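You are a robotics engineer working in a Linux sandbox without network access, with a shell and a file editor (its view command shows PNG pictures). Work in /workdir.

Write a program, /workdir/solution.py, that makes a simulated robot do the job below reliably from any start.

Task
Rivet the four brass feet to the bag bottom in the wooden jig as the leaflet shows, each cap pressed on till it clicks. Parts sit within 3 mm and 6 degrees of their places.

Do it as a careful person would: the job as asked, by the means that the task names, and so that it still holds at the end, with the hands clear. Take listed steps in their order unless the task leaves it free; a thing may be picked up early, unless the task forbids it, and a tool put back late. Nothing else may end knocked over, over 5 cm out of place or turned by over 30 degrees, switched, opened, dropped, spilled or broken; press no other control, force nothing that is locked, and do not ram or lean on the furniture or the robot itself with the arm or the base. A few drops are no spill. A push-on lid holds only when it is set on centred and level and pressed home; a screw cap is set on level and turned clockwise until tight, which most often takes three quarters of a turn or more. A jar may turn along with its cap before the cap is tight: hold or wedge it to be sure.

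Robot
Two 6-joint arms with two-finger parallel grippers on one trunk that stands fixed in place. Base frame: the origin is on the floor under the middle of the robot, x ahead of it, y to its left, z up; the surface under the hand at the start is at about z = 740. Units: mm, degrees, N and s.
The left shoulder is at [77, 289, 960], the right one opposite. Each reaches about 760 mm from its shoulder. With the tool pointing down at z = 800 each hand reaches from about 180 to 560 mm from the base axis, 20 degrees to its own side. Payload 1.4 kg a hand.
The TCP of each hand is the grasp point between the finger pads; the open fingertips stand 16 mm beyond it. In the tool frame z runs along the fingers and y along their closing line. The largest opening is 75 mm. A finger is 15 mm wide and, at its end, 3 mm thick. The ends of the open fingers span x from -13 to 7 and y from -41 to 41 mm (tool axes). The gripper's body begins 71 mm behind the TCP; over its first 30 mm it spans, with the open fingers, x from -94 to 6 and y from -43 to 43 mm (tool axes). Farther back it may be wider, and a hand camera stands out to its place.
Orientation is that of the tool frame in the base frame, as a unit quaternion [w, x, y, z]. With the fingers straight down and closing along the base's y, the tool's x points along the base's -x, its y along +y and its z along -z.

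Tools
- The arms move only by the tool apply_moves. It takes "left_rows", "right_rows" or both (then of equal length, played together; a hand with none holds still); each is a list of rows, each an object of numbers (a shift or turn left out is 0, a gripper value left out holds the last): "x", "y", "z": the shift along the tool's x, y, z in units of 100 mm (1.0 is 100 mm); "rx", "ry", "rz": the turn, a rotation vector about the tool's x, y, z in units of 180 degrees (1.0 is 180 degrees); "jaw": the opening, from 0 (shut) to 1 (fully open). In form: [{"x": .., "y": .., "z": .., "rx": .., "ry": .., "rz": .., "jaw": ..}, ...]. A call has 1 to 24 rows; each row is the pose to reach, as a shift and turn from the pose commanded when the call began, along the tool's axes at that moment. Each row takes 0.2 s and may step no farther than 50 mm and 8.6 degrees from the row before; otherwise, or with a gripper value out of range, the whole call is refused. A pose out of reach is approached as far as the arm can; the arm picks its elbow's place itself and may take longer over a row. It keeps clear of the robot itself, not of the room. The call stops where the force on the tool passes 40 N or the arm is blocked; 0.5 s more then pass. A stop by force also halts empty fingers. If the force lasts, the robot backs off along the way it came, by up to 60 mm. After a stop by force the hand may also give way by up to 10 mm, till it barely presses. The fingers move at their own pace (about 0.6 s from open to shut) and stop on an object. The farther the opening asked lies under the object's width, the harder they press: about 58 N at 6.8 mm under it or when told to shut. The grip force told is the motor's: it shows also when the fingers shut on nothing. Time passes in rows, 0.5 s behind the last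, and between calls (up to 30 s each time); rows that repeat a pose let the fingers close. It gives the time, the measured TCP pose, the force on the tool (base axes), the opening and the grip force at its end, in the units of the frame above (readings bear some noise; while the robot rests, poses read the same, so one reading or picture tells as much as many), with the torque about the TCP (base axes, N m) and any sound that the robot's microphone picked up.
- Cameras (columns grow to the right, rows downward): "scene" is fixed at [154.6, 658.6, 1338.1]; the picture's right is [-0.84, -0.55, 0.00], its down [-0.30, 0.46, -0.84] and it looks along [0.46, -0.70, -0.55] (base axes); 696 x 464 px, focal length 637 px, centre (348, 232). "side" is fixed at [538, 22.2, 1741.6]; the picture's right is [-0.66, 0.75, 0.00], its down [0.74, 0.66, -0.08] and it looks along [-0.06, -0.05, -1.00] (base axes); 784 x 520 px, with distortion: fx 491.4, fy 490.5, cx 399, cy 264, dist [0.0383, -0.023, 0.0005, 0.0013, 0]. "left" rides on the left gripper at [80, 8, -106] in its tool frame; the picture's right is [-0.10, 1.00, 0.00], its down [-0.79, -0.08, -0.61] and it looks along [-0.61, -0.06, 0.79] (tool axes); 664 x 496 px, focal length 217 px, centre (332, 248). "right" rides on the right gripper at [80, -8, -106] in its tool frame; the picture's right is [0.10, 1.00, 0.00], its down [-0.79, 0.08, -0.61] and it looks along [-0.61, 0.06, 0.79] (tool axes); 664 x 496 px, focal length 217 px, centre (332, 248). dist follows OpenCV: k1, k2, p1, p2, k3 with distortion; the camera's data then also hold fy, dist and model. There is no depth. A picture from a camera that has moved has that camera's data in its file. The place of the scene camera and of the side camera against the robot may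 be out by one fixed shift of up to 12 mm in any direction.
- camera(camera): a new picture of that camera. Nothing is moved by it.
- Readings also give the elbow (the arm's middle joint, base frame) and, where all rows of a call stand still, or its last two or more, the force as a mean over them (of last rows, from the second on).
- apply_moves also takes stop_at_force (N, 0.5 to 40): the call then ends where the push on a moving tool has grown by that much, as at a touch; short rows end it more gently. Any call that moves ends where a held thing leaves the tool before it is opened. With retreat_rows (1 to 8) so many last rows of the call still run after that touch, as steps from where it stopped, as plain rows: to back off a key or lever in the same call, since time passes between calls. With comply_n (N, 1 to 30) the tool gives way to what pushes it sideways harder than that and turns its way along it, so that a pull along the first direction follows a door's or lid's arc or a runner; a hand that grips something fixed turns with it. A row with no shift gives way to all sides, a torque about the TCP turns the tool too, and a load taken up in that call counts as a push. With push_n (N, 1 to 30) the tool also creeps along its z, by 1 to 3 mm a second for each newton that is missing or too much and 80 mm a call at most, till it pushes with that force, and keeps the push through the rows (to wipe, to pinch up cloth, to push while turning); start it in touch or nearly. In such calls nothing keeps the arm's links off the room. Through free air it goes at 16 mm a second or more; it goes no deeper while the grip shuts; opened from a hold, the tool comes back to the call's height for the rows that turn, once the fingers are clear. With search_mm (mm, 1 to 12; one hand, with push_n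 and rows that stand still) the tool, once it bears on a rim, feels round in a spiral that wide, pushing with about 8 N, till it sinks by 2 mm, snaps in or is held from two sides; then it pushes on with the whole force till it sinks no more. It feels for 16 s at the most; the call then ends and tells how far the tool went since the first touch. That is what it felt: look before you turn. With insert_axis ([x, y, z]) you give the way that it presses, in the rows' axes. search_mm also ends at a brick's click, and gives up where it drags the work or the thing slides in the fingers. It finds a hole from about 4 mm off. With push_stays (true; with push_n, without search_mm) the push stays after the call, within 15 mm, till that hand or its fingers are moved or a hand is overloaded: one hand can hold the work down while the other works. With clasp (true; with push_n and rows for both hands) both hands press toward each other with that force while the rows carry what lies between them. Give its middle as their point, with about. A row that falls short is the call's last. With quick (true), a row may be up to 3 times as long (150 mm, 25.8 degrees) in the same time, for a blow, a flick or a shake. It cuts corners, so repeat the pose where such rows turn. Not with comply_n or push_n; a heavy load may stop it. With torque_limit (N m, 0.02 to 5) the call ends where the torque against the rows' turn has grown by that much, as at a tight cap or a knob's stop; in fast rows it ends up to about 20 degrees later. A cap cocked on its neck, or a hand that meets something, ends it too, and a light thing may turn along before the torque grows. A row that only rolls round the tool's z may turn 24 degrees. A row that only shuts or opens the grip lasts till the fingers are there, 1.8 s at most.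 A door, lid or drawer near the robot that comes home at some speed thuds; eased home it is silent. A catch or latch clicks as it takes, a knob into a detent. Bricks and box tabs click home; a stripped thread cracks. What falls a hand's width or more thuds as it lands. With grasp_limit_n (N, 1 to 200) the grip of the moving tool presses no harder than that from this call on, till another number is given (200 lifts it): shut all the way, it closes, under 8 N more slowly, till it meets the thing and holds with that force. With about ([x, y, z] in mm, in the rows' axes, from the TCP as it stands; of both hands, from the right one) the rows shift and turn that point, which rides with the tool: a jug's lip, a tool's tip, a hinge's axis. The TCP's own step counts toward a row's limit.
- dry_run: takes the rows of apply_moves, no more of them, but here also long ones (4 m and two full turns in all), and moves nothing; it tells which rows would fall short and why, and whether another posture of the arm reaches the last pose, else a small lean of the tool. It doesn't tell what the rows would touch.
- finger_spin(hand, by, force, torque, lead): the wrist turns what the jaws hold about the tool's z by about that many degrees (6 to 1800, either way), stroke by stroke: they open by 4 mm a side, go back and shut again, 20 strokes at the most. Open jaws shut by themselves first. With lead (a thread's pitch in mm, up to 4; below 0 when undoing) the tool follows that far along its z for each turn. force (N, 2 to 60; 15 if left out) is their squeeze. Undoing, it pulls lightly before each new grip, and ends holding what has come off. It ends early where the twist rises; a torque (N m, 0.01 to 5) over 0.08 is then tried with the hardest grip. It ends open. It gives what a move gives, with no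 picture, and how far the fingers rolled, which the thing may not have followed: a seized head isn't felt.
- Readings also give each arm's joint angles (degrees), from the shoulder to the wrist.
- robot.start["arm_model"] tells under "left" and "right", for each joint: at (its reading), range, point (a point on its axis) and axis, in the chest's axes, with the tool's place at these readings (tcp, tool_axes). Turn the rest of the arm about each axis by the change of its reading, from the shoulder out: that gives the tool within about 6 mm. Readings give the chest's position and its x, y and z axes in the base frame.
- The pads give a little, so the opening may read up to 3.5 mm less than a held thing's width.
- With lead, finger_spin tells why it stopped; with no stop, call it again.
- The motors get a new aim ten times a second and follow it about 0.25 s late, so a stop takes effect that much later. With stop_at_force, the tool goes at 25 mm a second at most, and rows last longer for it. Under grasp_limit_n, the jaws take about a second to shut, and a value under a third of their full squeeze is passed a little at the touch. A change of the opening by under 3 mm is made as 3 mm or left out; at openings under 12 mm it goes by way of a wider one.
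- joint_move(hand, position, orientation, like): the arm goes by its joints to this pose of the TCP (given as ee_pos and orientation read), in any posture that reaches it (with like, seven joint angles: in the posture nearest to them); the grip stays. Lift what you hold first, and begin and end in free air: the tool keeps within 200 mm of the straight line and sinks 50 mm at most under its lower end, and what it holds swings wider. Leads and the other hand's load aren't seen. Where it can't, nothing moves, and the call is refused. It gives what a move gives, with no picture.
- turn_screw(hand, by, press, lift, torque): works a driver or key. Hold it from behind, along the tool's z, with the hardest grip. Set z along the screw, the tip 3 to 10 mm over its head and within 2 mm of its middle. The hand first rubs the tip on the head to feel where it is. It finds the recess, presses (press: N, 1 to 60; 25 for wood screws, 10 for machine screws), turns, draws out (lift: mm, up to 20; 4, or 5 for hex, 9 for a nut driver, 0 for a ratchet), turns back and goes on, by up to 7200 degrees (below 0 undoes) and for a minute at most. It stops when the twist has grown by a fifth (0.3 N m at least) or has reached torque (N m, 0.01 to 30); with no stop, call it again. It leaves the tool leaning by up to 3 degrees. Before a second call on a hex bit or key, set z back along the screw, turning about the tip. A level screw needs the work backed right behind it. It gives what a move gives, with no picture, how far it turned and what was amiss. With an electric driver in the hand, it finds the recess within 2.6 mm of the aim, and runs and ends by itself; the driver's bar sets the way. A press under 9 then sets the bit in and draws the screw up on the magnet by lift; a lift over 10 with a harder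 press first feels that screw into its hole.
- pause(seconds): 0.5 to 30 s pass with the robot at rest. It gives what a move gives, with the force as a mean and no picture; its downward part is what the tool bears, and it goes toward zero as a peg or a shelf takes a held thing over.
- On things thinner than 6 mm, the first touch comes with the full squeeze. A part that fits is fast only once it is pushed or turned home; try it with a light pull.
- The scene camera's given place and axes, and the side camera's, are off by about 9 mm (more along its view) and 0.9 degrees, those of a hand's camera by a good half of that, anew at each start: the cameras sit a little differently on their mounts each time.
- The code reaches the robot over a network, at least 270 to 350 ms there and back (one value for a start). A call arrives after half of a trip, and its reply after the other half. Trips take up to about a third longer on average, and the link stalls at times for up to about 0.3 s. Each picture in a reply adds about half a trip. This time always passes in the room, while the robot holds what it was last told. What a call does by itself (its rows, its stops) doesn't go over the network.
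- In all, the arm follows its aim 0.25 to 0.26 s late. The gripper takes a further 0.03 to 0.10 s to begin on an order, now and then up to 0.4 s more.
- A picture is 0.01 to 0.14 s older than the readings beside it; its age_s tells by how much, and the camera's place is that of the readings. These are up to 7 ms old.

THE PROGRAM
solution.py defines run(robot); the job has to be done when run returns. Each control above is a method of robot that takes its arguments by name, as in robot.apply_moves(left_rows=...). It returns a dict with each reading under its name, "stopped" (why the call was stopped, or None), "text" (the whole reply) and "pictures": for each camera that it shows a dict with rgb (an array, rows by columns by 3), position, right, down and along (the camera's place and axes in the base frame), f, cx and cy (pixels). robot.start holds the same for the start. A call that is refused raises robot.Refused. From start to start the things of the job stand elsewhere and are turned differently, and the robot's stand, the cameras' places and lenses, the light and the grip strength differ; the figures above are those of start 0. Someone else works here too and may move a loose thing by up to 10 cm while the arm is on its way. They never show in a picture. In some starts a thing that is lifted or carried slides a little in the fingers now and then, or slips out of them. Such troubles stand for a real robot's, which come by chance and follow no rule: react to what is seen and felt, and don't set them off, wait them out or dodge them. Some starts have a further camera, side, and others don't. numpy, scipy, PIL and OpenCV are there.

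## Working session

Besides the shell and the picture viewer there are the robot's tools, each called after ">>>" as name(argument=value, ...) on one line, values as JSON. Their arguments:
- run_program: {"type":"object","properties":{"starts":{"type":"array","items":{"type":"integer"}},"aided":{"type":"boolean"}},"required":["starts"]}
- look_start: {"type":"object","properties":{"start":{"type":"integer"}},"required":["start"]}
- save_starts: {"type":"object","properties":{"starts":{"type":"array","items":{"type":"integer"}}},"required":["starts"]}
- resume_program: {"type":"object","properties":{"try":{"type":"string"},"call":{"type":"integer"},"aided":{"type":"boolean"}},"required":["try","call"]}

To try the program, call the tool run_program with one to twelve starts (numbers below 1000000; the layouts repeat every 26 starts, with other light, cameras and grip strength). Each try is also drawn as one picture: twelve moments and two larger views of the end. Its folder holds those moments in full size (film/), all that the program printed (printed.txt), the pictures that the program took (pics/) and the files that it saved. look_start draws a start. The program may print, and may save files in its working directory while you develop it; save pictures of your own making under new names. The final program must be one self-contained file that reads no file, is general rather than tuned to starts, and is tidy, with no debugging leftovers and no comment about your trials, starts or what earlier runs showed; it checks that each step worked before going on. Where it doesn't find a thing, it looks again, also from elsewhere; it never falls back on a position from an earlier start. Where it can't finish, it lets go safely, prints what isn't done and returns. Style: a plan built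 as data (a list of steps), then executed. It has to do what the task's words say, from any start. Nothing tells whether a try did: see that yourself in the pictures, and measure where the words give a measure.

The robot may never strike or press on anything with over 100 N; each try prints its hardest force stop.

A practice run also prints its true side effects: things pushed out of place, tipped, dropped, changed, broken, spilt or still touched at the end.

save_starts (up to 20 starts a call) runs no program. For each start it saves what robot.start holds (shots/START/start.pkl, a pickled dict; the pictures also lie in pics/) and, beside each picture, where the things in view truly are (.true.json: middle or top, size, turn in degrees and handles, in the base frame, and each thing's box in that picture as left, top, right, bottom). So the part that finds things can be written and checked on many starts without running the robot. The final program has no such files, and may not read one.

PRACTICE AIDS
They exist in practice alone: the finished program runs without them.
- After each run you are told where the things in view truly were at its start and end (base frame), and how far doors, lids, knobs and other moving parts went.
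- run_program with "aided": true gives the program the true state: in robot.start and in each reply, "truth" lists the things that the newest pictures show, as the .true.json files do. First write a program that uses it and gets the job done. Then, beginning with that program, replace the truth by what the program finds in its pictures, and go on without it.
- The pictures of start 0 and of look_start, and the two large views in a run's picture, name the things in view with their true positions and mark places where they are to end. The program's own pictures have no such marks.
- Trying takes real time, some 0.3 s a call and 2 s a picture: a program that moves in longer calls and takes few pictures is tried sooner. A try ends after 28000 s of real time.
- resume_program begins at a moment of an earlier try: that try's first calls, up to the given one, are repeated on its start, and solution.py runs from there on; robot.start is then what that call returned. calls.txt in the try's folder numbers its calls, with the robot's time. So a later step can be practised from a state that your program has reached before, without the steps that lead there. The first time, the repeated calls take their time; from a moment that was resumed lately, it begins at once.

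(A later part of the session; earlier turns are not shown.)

```bash
cd /workdir; cat src/arm.py src/bench.py
```

```text
ROW_KEYS = ("x", "y", "z", "rx", "ry", "rz", "jaw")
STAND_EDGE = np.array([155.0, 850.0])
HAND_CORNERS = np.array([(x, side * y, z) for x, y, z in ((0, 15, 16), (0, 40, -60), (-100, 33, -66), (92, 0, -122)) for side in (1.0, -1.0)])


class Trouble(Exception):
    """A step that cannot be done as things stand."""


class Lost(Trouble):
    """A thing is not where it was thought to be."""

    def __init__(self, thing, words="is not where it was"):
        super().__init__(f"the {thing.name} {words}")
        self.thing = thing


def gravity_torques(hand, q):
    """Roughly what the arm's weight asks of each joint, in N m."""
    shoulder, elbow, wrist, knuckle, _, R = arm_points(hand, q)
    centres = np.array([(shoulder + elbow) / 2, (elbow + wrist) / 2, (wrist + knuckle) / 2, knuckle + 52.0 * R[:, 2]])
    weights = 0.0098 * np.array([1.4, 1.0, 0.45, 0.95])
    out, across = heading(-SIDE[hand] * q[0]), heading(90.0 - SIDE[hand] * q[0])
    pitching = [weights[k:] @ (centres[k:] - joint) @ out for k, joint in enumerate((shoulder, elbow, wrist))]
    rolling = SIDE[hand] * weights[3] * ((centres[3] - knuckle) @ across) * (knuckle[2] - wrist[2]) / WRIST
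    return np.array([0.0, *pitching, rolling, 0.0])


def gap_to_body(hand, q):
    """The room between the hand and the robot's own stand and shoulder."""
    points = Pose(*forward(hand, q))(HAND_CORNERS)
    to_stand = np.linalg.norm(np.maximum(points[:, ::2] - STAND_EDGE, 0.0), axis=1).min()
    return min(to_stand - 29.0, np.linalg.norm((points - arm_base(hand))[:, :2], axis=1).min() - 90.0)


class Calibration:
    """How the true arm and its camera differ from what is read: a Kalman filter fed by pictures of known things.

    Each joint has an offset, a sag under its load, play, a gain error and a passing wobble;
    the arm's base is shifted and tilted, and the camera sits off its place."""
    JOINTS, WOBBLE, MOUNT, BASE = slice(0, 30), slice(24, 30), slice(30, 36), slice(36, 42)
    WOBBLE_SPREAD = np.array([0.05, 0.04, 0.04, 0.06, 0.07, 0.05])
    PICTURE_NOISE = np.diag([0.3, 0.3, 0.3, 0.04, 0.04, 0.04]) ** 2

    def __init__(self, hand, mount, mount_covariance):
        self.hand, self.mount = hand, mount
        usual = [(0,) * 6, (0, 0, 0, 0.6, 0.7, 0), (-0.07, 0, 0, 0, 0, 0), (0, 0, -0.3, 0, 0, 0), (0,) * 6, (0,) * 6, (0, 0, 0, 0, -1.0, 0)]
        spread = [(2.5,) * 6, (0, 0.08, 0.2, 0.4, 0.7, 0), (0.04, 0, 0, 0.03, 0.05, 0.03), (0.15, 0, 0.25, 0, 0, 0),
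                  self.WOBBLE_SPREAD, (0,) * 6, (30.0, 30.0, 2.0, 0.4, 0.6, 0)]
        self.usual, self.prior = np.ravel(usual).astype(float), np.diag(np.ravel(spread) ** 2)
        self.prior[self.MOUNT, self.MOUNT] = mount_covariance
        self.forget()

    def forget(self):
        self.x, self.P, self.last_q = self.usual.copy(), self.prior.copy(), None

    def causes(self, q, way):
        """What each joint's errors are in proportion to; way is the direction in which the joint last turned."""
        return np.array([np.ones(6), gravity_torques(self.hand, q), way * np.ones(6), np.radians(q - (0, 60, 70, 20, 90, 0)), np.ones(6)])

    def base(self, x):
        """The true placement of the arm that the readings take to stand at its place."""
        at = arm_base(self.hand)
        return Pose(at).moved(*np.split(x[self.BASE], 2)) @ Pose(-at)

    def bent(self, q, causes, x):
        return self.base(x) @ Pose(*forward(self.hand, q + np.sum(causes * x[self.JOINTS].reshape(5, 6), axis=0)))

    def tool(self, q, way):
        return self.bent(q, self.causes(q, way), self.x)

    def joints(self, pose, way=0.0):
        """The joint readings at which the tool is truly at this pose, or None."""
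        pose = self.base(self.x).inv() @ pose
        q = true = inverse(self.hand, pose.p, pose.R)
        for _ in range(0 if true is None else 2):
            q = true - np.sum(self.causes(q, way) * self.x[self.JOINTS].reshape(5, 6), axis=0)
        return q

    @property
    def camera_in_tool(self):
        return self.mount.moved(*np.split(self.x[self.MOUNT], 2))

    def eye(self, q, way):
        return self.tool(q, way) @ self.camera_in_tool

    def camera(self, q, way, x):
        """The camera's pose for the parameters x, and its derivatives by them."""
        causes = self.causes(q, way)

        def pose(y):
            return self.bent(q, causes, y) @ self.mount.moved(*np.split(y[self.MOUNT], 2))

        here = pose(x)
        return here, np.column_stack([here.offset_to(pose(x + 0.01 * e)) / 0.01 for e in np.eye(len(x))])

    def arrive(self, q):
        """Forgets the passing part of the error as far as the arm has moved."""
        keep = np.ones(len(self.x))
        keep[self.WOBBLE] = 0.0 if self.last_q is None else math.exp(-np.linalg.norm(q - self.last_q) / 25.0)
        self.x, self.P, self.last_q = self.x * keep, self.P * np.outer(keep, keep), q
        self.P[self.WOBBLE, self.WOBBLE] += np.diag((1 - keep[self.WOBBLE] ** 2) * self.WOBBLE_SPREAD ** 2)

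    def expect(self, q, way):
        """The camera's expected pose and its covariance."""
        self.arrive(q)
        pose, H = self.camera(q, way, self.x)
        return pose, H @ self.P @ H.T + self.PICTURE_NOISE

    def learn(self, q, way, pose, covariance):
        """Takes in a measured camera pose."""
        self.arrive(q)
        x = self.x
        for _ in range(3):
            here, H = self.camera(q, way, x)
            gain = self.P @ H.T @ np.linalg.inv(H @ self.P @ H.T + self.PICTURE_NOISE + covariance)
            x = self.x + gain @ (here.offset_to(pose) + H @ (x - self.x))
        rest = np.eye(len(x)) - gain @ H
        self.x, self.P = x, rest @ self.P @ rest.T + gain @ (self.PICTURE_NOISE + covariance) @ gain.T


class Arm:
    """One arm, moved in true poses of its TCP.  Its elbow is kept well bent, as a straight one swings."""
    LAG = np.array([0.12, 0.33, 0.15, 0.12, 0.18, 0.15])
    STIFFNESS = np.array([80.0, 80.0, 80.0, 10.0, 10.0, 10.0])
    STEADY_ELBOW = 34.0

    def __init__(self, robot, hand):
        self.robot, self.hand = robot, hand
        self.q, self.way = None, np.zeros(6)
        self.lag, self.droop = self.LAG, np.zeros(6)
        self.load, self.grip, self.clicks, self.balks = None, None, 0, []
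        self.read(robot.start)
        self.aim, self.jaw = self.reading, FULL_OPENING
        picture = robot.start["pictures"][hand]
        self.given_mount = self.reading.inv() @ View(picture).given
        mount, covariance, _ = fit_mount(picture, self.given_mount, self.opening)
        self.calibration = Calibration(hand, mount, covariance)

    def read(self, reply):
        self.reply = reply
        turn = Rotation.from_quat(np.roll(reply[f"{self.hand}_orientation"], -1))
        self.opening, self.force = reply[f"{self.hand}_grip_width"], np.array(reply[f"{self.hand}_ft_force"])
        self.track(Pose(reply[f"{self.hand}_ee_pos"], turn.as_matrix()), np.delete(reply[f"{self.hand}_joint angles"], 2))
        self.listen(reply)

    def listen(self, reply):
        self.clicks += any(sound in line for line in reply["text"].splitlines() if "heard" in line for sound in ("snap", "click"))

    def check_load(self):
        """Raises Lost where the fingers' opening does not suit the load."""
        if self.load:
            width = self.load.jaws(self.grip).width
            if abs(self.opening - width + 1.0) > 3.0 + 0.05 * width:
                raise Lost(self.load)

    def track(self, reading, coarse):
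        """Takes the joint angles from a reading of the TCP, which is finer than theirs."""
        fine = inverse(self.hand, reading.p, reading.R)
        q = fine if fine is not None and np.abs(fine - coarse).max() < 3.0 else coarse
        if self.q is not None:
            self.way = np.clip(self.way + (q - self.q) / 0.25, -1.0, 1.0)
        self.reading, self.q = reading, q
        if self.load:
            self.load.pose = self.tool @ self.grip

    @property
    def tool(self):
        return self.calibration.tool(self.q, self.way)

    def joints(self, pose, spare=0.0):
        """The joint readings for a true pose; None where the arm can't take it with some degrees to spare."""
        q = self.calibration.joints(pose)
        if q is None or np.any(q < JOINT_LOW + spare / 2) or np.any(q > JOINT_HIGH - spare / 2):
            return None
        cramped = pose.p[0] < 400.0 and gap_to_body(self.hand, q) < spare
        return q if q[2] > self.STEADY_ELBOW + spare and not cramped else None

    def strain(self, q):
        """How awkward a posture is: a wrist far from straight, an elbow near to it, or much like one in which the arm has balked."""
        wariness = sum(4.0 for balked in self.balks if np.abs(q - balked).max() < 14.0)
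        return ((q[4] - 90.0) / 50.0) ** 2 + (q[5] / 110.0) ** 2 + (q[3] / 85.0) ** 4 + (max(55.0 - q[2], 0.0) / 15.0) ** 2 + wariness

    def play(self, path, **options):
        """Commands these joint angles, one to a row; tells why it was stopped, if it was."""
        poses = [Pose(*forward(self.hand, q)) for q in path]
        for first in range(0, len(poses), 24):
            part = poses[first:first + 24]
            steps = [self.aim.inv() @ pose for pose in part]
            rows = [dict(zip(ROW_KEYS, map(float, [*step.p / 100, *rotvec(step.R) / 180, self.jaw / FULL_OPENING]))) for step in steps]
            self.read(self.robot.apply_moves(**{f"{self.hand}_rows": rows}, **options))
            self.aim = self.reading if self.reply["stopped"] else part[-1]
            self.check_load()
            if self.reply["stopped"]:
                break
        return self.reply["stopped"]

    @property
    def aimed_joints(self):
        q = inverse(self.hand, self.aim.p, self.aim.R)
        return self.q if q is None else q

    def between(self, start, end, pace):
        """Joint angles after start up to end, the TCP stepping about pace at most."""
        a, b = (Pose(*forward(self.hand, q)) for q in (start, end))
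        offset = a.offset_to(b)
        count = math.ceil(max(np.linalg.norm(offset[:3]) / pace, np.linalg.norm(offset[3:]) / 6.0, np.abs(end - start).max() / 5.0, 1e-6))
        return list(np.linspace(start, end, count + 1)[1:])

    def follow(self, waypoints, pace=25.0, touching=False):
        """Goes through these joint readings, leading each joint by its lag and droop, which it learns in free air."""
        path, aimed, at = [], self.aimed_joints, self.q
        for q in waypoints:
            way = np.clip((q - at) / 0.15, -1.0, 1.0)
            path += self.between(aimed, q + way * self.lag - self.droop, pace)
            aimed, at = path[-1], q
        stopped = self.play(path + path[-1:])
        if stopped or np.linalg.norm(self.reading.p - self.aim.p) > 35.0:
            self.aim = self.reading
            raise Trouble(f"the {self.hand} arm did not get where it was sent")
        if not touching and "out of reach" not in self.reply["text"]:
            miss = np.clip(self.q - at, -0.5, 0.5)
            self.droop = np.clip(self.droop + 0.3 * miss, -1.5, 1.5)
            self.lag = np.clip(self.lag - 0.12 * way * miss, 0.3 * self.LAG, 2.0 * self.LAG)

    def glide(self, goal, pace=15.0, touching=False):
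        """Takes the TCP to a pose in a straight line."""
        here = self.tool
        offset = here.offset_to(goal)
        count = math.ceil(max(np.linalg.norm(offset[:3]) / pace, np.linalg.norm(offset[3:]) / 5.0, 1e-6))
        way = self.calibration.joints(goal)
        way = self.way if way is None else np.clip(self.way + (way - self.q) / 0.25, -1.0, 1.0)
        line = [self.calibration.joints(here.moved(*np.split(offset * k / count, 2)), way) for k in range(1, count + 1)]
        if any(q is None for q in line):
            raise Trouble(f"the {self.hand} arm does not reach")
        self.follow(line, 1.5 * pace, touching)

    def miss(self, goal):
        """How far the TCP is from a pose; height counts for less."""
        return np.linalg.norm((self.tool.p - goal.p) * (1.0, 1.0, 0.5))

    def settle(self, goal, tolerance, tries=4, touching=False):
        """Nudges the TCP till it is within a tolerance of the pose."""
        for _ in range(tries):
            if self.miss(goal) > tolerance:
                self.glide(goal, 5.0, touching)

    def set_jaw(self, opening, **options):
        self.jaw = float(np.clip(opening, 0.0, FULL_OPENING))
        self.play([self.q - self.droop] * 3, **options)

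    def grasp(self, squeeze):
        """Shuts the fingers and waits till they bear."""
        for _ in range(3):
            self.set_jaw(0.0, grasp_limit_n=squeeze)
            if self.reply[f"{self.hand}_grip_force"] > 0.5 * squeeze:
                break

    def press(self, point, forces):
        """Presses a point of the tool straight down with each force in turn till a click is heard, then eases off.

        The joints are springs, so each is aimed ahead by what it gives under the force."""
        start, clicks = self.q - self.droop, self.clicks
        heights = [Pose(*forward(self.hand, self.q + change))(point)[2] for change in np.vstack([np.zeros(6), 0.01 * np.eye(6)])]
        levers = np.degrees(heights[0] - np.array(heights[1:])) / 10.0
        for force in forces:
            if self.play(self.between(self.aimed_joints, start + np.degrees(force * levers / self.STIFFNESS), 6.0)) or self.clicks > clicks:
                break
        self.play(self.between(self.aimed_joints, start, 12.0))

    def lower_to_touch(self):
        line = [self.calibration.joints(self.tool.moved(-UP * depth)) for depth in np.arange(5.0, 120.0, 5.0)]
        self.play([q for q in line if q is not None] or [self.q], stop_at_force=5.0)

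    def regain_aim(self):
        """After a stop the aim is known only roughly; this sets it anew, in free air.  The other arm then needs the same."""
        self.aim = self.reading
        self.read(self.robot.joint_move(hand=self.hand, position=self.reply[f"{self.hand}_ee_pos"], like=self.reply[f"{self.hand}_joint angles"],
                                        orientation=self.reply[f"{self.hand}_orientation"]))

    def photograph(self):
        """A picture from the hand, with the camera where it is expected."""
        reply = self.robot.camera(camera=self.hand)
        self.listen(reply)
        view = View(reply["pictures"][self.hand])
        self.track(view.given @ self.given_mount.inv(), self.q)
        view.hidden = view.outline_mask(gripper_solids(self.opening), 2, self.calibration.camera_in_tool)
        view.posture = (self.q, self.way)
        view.pose = self.calibration.eye(*view.posture)
        return view.balance()
REST_Z = TABLE_Z + 14.0
PERCH = Pose((9.0, 0.0, Foot.seat_height + Foot.height))
CELL = 2.0
MAP = np.stack(np.meshgrid(np.arange(210.0, 830.0, CELL), np.arange(-540.0, 540.0, CELL), [TABLE_Z + 7.0], indexing="ij"), axis=-1)[:, :, 0]


def lying(shift, turn=1e-3):
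    """The spread of the pose of a thing that lies flat at a known height."""
< truncated lines 299-360 >
... stands out from the bare table, the plainest first, each with how brassy it is."""
    odd, brass, count = np.zeros((3,) + MAP.shape[:2], np.float32)
    for view in views:
        colours, seen = from_above(view, things)
        weight = seen.astype(np.float32)
        filler = cv2.blur(colours * weight[..., None], (31, 31)) / (cv2.blur(weight, (31, 31))[..., None] + 1e-3)
        colours = np.where(seen[..., None], colours, filler)
        table = cv2.medianBlur(np.clip(colours, 0, 255).astype(np.uint8), 13).astype(np.float32)
        weight *= (np.ptp(table, axis=2) < 25.0) & (np.abs(table.mean(axis=2) - GREY) < 55.0)
        odd += weight * np.minimum(np.abs(colours - table).max(axis=2), 40.0)
        brass += weight * (colours[..., 1] - colours[..., 2]) / (colours.sum(axis=2) + 30.0)
        count += weight
    odd, brass = (cv2.GaussianBlur(total / np.maximum(count, 1.0), (0, 0), 2.5) for total in (odd, brass))
    peaks = (odd == cv2.dilate(odd, np.ones((11, 11), np.uint8))) & (odd > 6.0)
    return [(MAP[peaks][k], brass[peaks][k], odd[peaks][k]) for k in np.argsort(-odd[peaks])[:20]]


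def best_views(views, point, things, most):
    """The views that show a point from nearest and steepest."""
    around = point + ring(12.0, 6)[0]
    views = [view for view in views if view.sees(view.project(around)).all() and unhidden(around, view.pose.p, things).sum() > 3]
    return sorted(views, key=lambda view: np.sum((view.pose.p - point) ** 2) / (view.pose.p[2] - TABLE_Z))[:most]


class Bench:
    """What is known of the things on the table, in a frame tied to the jig."""

    def __init__(self):
        self.jig = self.panel = self.stiffener = self.rest = None
        self.feet, self.caps, self.leaflets, self.blocks, self.blanks = [], [], [], [], []

    @property
    def things(self):
        return [thing for thing in (self.jig, self.panel, self.stiffener, self.rest) if thing] + self.feet + self.caps + self.leaflets + self.blocks

    def parts(self, kind):
        return self.feet if kind is Foot else self.caps

    def find_jig(self, view, near):
        """Places the jig where this view has it, which fixes the frame."""
        jig = Jig(flat_pose(near[0], near[1], TABLE_Z + Jig.height, -90.0))
        fits = []
        for place in [jig.pose.moved((0.0, y, 0.0)) for y in (0.0, 150.0, -150.0)]:
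            jig.pose = find_flat([view], jig, place, [], 130.0, 8.0)[0]
            fits.append((*self.fit_camera(view, np.diag([10.0, 10.0, 10.0, 3.0, 3.0, 3.0]) ** 2, jig)[2:], jig.pose))
        share, _, jig.pose = max(fits, key=lambda fit: fit[0] * min(fit[1], 200))
        self.jig = jig if share > 0.8 else None

    def fit_camera(self, view, covariance, jig):
        """The shift and turn of the camera that lay the jig's edges on the picture's; their covariance, the share met and their number."""
        base, count = view.pose, [0]

        def sights(x):
            view.pose = base.moved(x[:3], x[3:])
            edges = visible_edges(view, jig, self.things).placed(jig.pose)
            count[0] = len(edges)
            return [(view, edges, lambda y: view.project(edges.points, base.moved(y[:3], y[3:])))]

        sight = jig.pose.p - base.p
        axes = np.linalg.svd(sight[None])[2]
        seeming_shift = axes @ np.hstack([-np.eye(3), -np.cross(np.eye(3), sight).T * math.pi / 180])
        spread = seeming_shift @ covariance @ seeming_shift.T
        doubt = math.sqrt(np.linalg.eigvalsh(spread).max())
        fits = [(*fit_edges(sights, covariance, (4, 3, 2, 2) if doubt < 3.0 else (5, 4, 4, 3, 3, 2, 2, 2)), count[0])]
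        for depth in (0.0, 1.2, -1.2, 2.4, -2.4):
            if max(fit[2] for fit in fits) > 0.93 or doubt < 3.0 or (depth and spread[0, 0] < 25.0):
                break
            view.pose, along = base, depth * math.sqrt(spread[0, 0]) * axes[0]
            shifts = along + grid(3.5 * doubt, max(1.0, doubt / 8), axes[1:])
            shift = shifts[shift_scores(view, jig, jig.pose, shifts, 2.0 if doubt > 4.0 else 0.8).argmax()]
            start = covariance @ seeming_shift.T @ np.linalg.solve(spread, axes @ shift)
            fits.append((*fit_edges(sights, covariance, (8, 6, 6, 4, 4, 3, 3, 2, 2, 2), start), count[0]))
        view.pose = base
        return max(fits, key=lambda fit: fit[2])

    def sight_jig(self, view, doubt):
        """The camera's pose and its covariance from the jig in the picture alone, or None; doubt bounds the search."""
        x, covariance, share, count = self.fit_camera(view, doubt, self.jig)
        if share < 0.8 or count < 40:
            return None
        alone = np.linalg.inv(np.linalg.inv(covariance) - 0.97 * np.linalg.inv(doubt))
        return view.pose.moved(*np.split(alone @ np.linalg.solve(covariance, x), 2)), alone

    def anchor(self, arm, view):
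        """Lets the arm's calibration learn from the jig where the view shows it, and sets the view's camera accordingly."""
        view.pose, doubt = arm.calibration.expect(*view.posture)
        sighting = self.sight_jig(view, 3.0 * doubt)
        view.anchored = sighting is not None
        if view.anchored:
            arm.calibration.learn(*view.posture, *sighting)
            view.pose = arm.calibration.eye(*view.posture)

    def calibrate(self, arm, views):
        """Goes over an arm's views together, so that no early misfit stays."""
        for _ in range(2):
            for view in views:
                view.pose = arm.calibration.eye(*view.posture)
            sightings = [self.sight_jig(view, np.diag([5.0, 5.0, 5.0, 1.0, 1.0, 1.0]) ** 2) for view in views]
            arm.calibration.forget()
            for view, sighting in zip(views, sightings):
                if sighting:
                    arm.calibration.learn(*view.posture, *sighting)
        for view in views:
            view.pose = arm.calibration.eye(*view.posture)

    def look(self, arm, anchored=True):
        view = arm.photograph()
        if self.jig and anchored:
            self.anchor(arm, view)
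        if arm.load:
            arm.load.pose = arm.tool @ arm.grip
        return view

    def find_plates(self, views):
        """Finds the panel, the stiffener behind it and the rest that they lie on."""
        near = self.jig.pose.moved((100.0, 0.0, REST_Z - self.jig.pose.p[2]))
        plates = []
        for kind, reach, turn in ((Panel, 160.0, 12.0), (Stiffener, 40.0, 4.0)):
            plate = kind(near)
            for _ in range(2):
                chosen = best_views(views, plate.pose.p, [], 4)
                if not chosen:
                    return
                plate.pose, share, count = find_flat(chosen, plate, plate.pose, [self.jig] + plates, reach, turn)
                reach, turn = 12.0, 4.0
            if share < 0.5:
                return
            plates.append(plate)
            near = plate.pose @ Pose((0.0, 87.0, 0.0))
        self.panel, self.stiffener = plates
        self.rest = Rest(self.panel.pose @ Pose((0.0, 45.0, 0.0)))
        self.rest.home = self.rest.pose

    def find_scenery(self, views):
        """Notes the leaflets and the wooden blocks that are not part of the job."""
        layers = [np.ma.masked_array(colours, np.repeat(~seen[..., None], 3, axis=2)) for colours, seen in map(from_above, views)]
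        colours = np.ma.median(np.ma.stack(layers), axis=0).filled(0.0)
        level, warmth = colours.mean(axis=2), (colours[..., 0] - colours[..., 2]) / (colours.sum(axis=2) + 10.0)
        behind = MAP[..., 0] > self.jig.pose.p[0] + 130.0
        table = np.ma.median(np.ma.masked_array(level, behind | (np.abs(warmth) > 0.04) | (level == 0)), axis=0).filled(GREY)
        free = np.min([thing.distance(MAP) for thing in (self.jig, self.panel, self.rest)], axis=0) > 20.0
        self.leaflets = [leaflet_behind(points) for points in patches(behind & (level > 1.33 * table) & (warmth < 0.05), 2000.0)]
        blocks = [block_at(points) for points in patches(free & (warmth > 0.05), 4000.0)]
        self.blocks = [block for block in blocks if all(sheet.pose.inv()(block.pose.p)[0] < -20.0 for sheet in self.leaflets)]

    def find_parts(self, views):
        """Adds the feet and caps that these views show standing on the table, the plainest first, up to four of each."""
        found = []
        for spot, brass, _ in odd_spots(views, self.things):
            chosen = best_views(views, spot, self.things, 4)
            for kind in (Foot, Cap)[:1 if brass > 0.04 else 2] if chosen and self.in_work_area(spot) else ():
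                part = kind(flat_pose(spot[0], spot[1], TABLE_Z))
                rough, score = best_pose(chosen, part, [part.pose], grid(14.0, 1.0))
                part.pose = fit_thing(chosen, part, rough, self.things, lying(2.0), (2, 2))[0]
                found.append((score, part))
        for score, part in sorted(found, key=lambda find: -find[0]):
            kind = self.parts(type(part))
            if score > 0.42 and len(kind) < len(HOLES) and gap_between(part.pose.p[None] + 6.0 * UP, self.things) > 5.0:
                kind.append(part)

    def ground(self, points):
        """These points set down on whatever flat top is highest there."""
        heights = [TABLE_Z * np.ones(len(points))]
        for thing in (self.jig, self.panel, self.stiffener, self.rest):
            top = thing.pose(thing.hull)[:, 2].max()
            heights.append(top * (thing.distance(points * (1.0, 1.0, 0.0) + UP * top) < 1.0))
        return np.column_stack([points[:, :2], np.max(heights, axis=0)])

    def find_stray(self, views, kind, near, least):
        """The part of a kind that the views show best, however it lies: anywhere on the table or on the work, or on anything near a point."""
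        part, solids = kind(Pose()), [self.jig, self.panel, self.stiffener, self.rest]
        known = self.caps if kind is Cap else self.feet + self.caps
        for view in views:
            view.hidden = view.hidden | view.outline_mask([other.pose(slab.corners()) for other in known for slab in other.slabs], 1)

        def doubt(pose, chosen):
            sunk = max(-2.0 - gap_between(pose(part.hull), solids[kind is Foot:]), 0.0)
            blanks = sum(np.linalg.norm(pose.p - blank) < 12.0 for blank in self.blanks)
            far = 0.0 if near is None else np.clip(np.linalg.norm(pose.p - near) / 100.0 - 1.1, 0.0, 1.0)
            return 0.06 * blanks + 0.05 * far + 0.05 * sunk + 0.6 * max(0.8 - colour_share(chosen, part, pose), 0.0)

        areas = [(spot, 14.0) for spot, _, _ in odd_spots(views, self.things) if self.in_work_area(spot)]
        spots = [] if near is None else [near, *ring(48.0, 6, near)[0]]
        for spot in np.vstack([thing.pose(grid(112.0, 16.0)) for thing in solids]):
            if gap_between(self.ground(spot[None]), solids) < 10.0 and all(np.linalg.norm((spot - other)[:2]) > 36.0 for other in spots):
                spots.append(spot)
        rough = []
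        for spot, reach in areas + [(spot, 30.0) for spot in spots]:
            middle = self.ground(spot[None])[0]
            chosen = best_views(views, middle + 7.0 * UP, [], 4)
            if chosen:
                stances = [stance.moved(middle) for stance in part.stances()]
                poses, score = likeliest(chosen, part, stances, self.ground(spot + grid(reach, 2.0)) - middle, len(stances))
                rough.append((score * (0.7 + 0.075 * len(chosen)) - doubt(poses[0], chosen), poses, chosen))
        found, tried = [], []
        for _, poses, chosen in sorted(rough, key=lambda find: -find[0]):
            place = poses[0](part.hull).mean(axis=0)
            if len(tried) < 5 and all(np.linalg.norm(place - other) > 5.0 for other in tried):
                tried.append(place)
                found += [(score - doubt(pose, chosen), pose) for score, pose in self.fit_stray(chosen, part, poses)]
        score, part.pose = max(found, key=lambda find: find[0], default=(0.0, None))
        return part if score > least else None

    def fit_stray(self, views, part, poses):
        """Scores and poses of a part near these rough ones; next to other things it may lie at any angle."""
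        starts = [(best_pose(views, part, [pose], grid(2.0, 0.7))[0], lying(2.0, 8.0), 0.0) for pose in poses]
        if gap_between(poses[0](part.hull), self.things) < 6.0:
            starts += [(pose, (2.0, 2.0, 2.0, 8.0, 8.0, 8.0), part.aslant_doubt) for pose in likeliest(views, part, part.tumbles(poses[0]), cube(7.0, 1.4), 8)[0]]
        for start, spread, handicap in starts:
            pose, share, count = fit_thing(views, part, start, self.things, spread, (3, 2, 2))
            plainness = sum(evidence(view, part, self.things, pose) for view in views) + (share - 0.4) * count
            yield 0.5 * plainness / max(count, 100) - handicap, pose

    def find_again(self, views, thing):
        """Looks for the rest round its last place, or for a plate anywhere, flat at any height or aslant; tells whether it is found."""
        def merit(fit):
            sunk = gap_between(fit[0](thing.hull), [self.jig, self.rest][:1 if thing is self.rest else 2]) < -4.0
            return 0.0 if sunk else (fit[1] - 0.4) * fit[2]

        def level_fits(near, heights, reach, turn):
            return [find_flat(views, thing, flat_pose(*near.p[:2], z, near.yaw), self.things, reach, turn) for z in heights]

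        fits = level_fits(thing.pose, [REST_Z] if thing is self.rest else [REST_Z, REST_Z + 18.0], 110.0, 36.0)
        if thing is not self.rest:
            heights = [TABLE_Z, REST_Z, *(self.jig.pose.p[2] + np.array([thing.seat_height, 16.0, PERCH.p[2]]))]
            for near in (max(fits, key=merit)[0], by_colour(views, thing)):
                fits.append(max(level_fits(near, heights, 27.0, 8.0), key=merit))
                if fits[-1][1] < 0.9:
                    fits.append(self.fit_aslant(views, thing, fits[-1][0]))
        pose, share, _ = best = max(fits, key=merit)
        if share > 0.6 and merit(best) > 30.0:
            thing.pose = pose
        return thing.pose is pose

    def fit_aslant(self, views, plate, near):
        slants = [near @ Pose(R=from_rotvec((roll, pitch, yaw))) for roll in range(-50, 51, 10) for pitch in range(-12, 13, 4) for yaw in (-3, 0, 3)]
        rough = likeliest(views, plate, slants, cube(15.0, 3.0), 3, 2.0)[0]
        pose, share, count = max((fit_thing(views, plate, pose, self.things, np.full(6, 5.0), (6, 4, 3, 2, 2)) for pose in rough), key=lambda fit: fit[1])
        return pose, share - 0.03, count

    def in_work_area(self, point):
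        """Whether a point is before the leaflets, clear of the other kit and on the jig's side of it."""
        middle = self.jig.pose.p[1]
        behind = [x > 0.0 and abs(y) < sheet.slabs[0].half[1] + 20.0 for sheet in self.leaflets for x, y, _ in [sheet.pose.inv()(point)]]
        beyond = [block.distance(point) < 10.0 or (point[1] - middle) / (block.pose.p[1] - middle) > 1.0 for block in self.blocks]
        return not any(behind + beyond)
```

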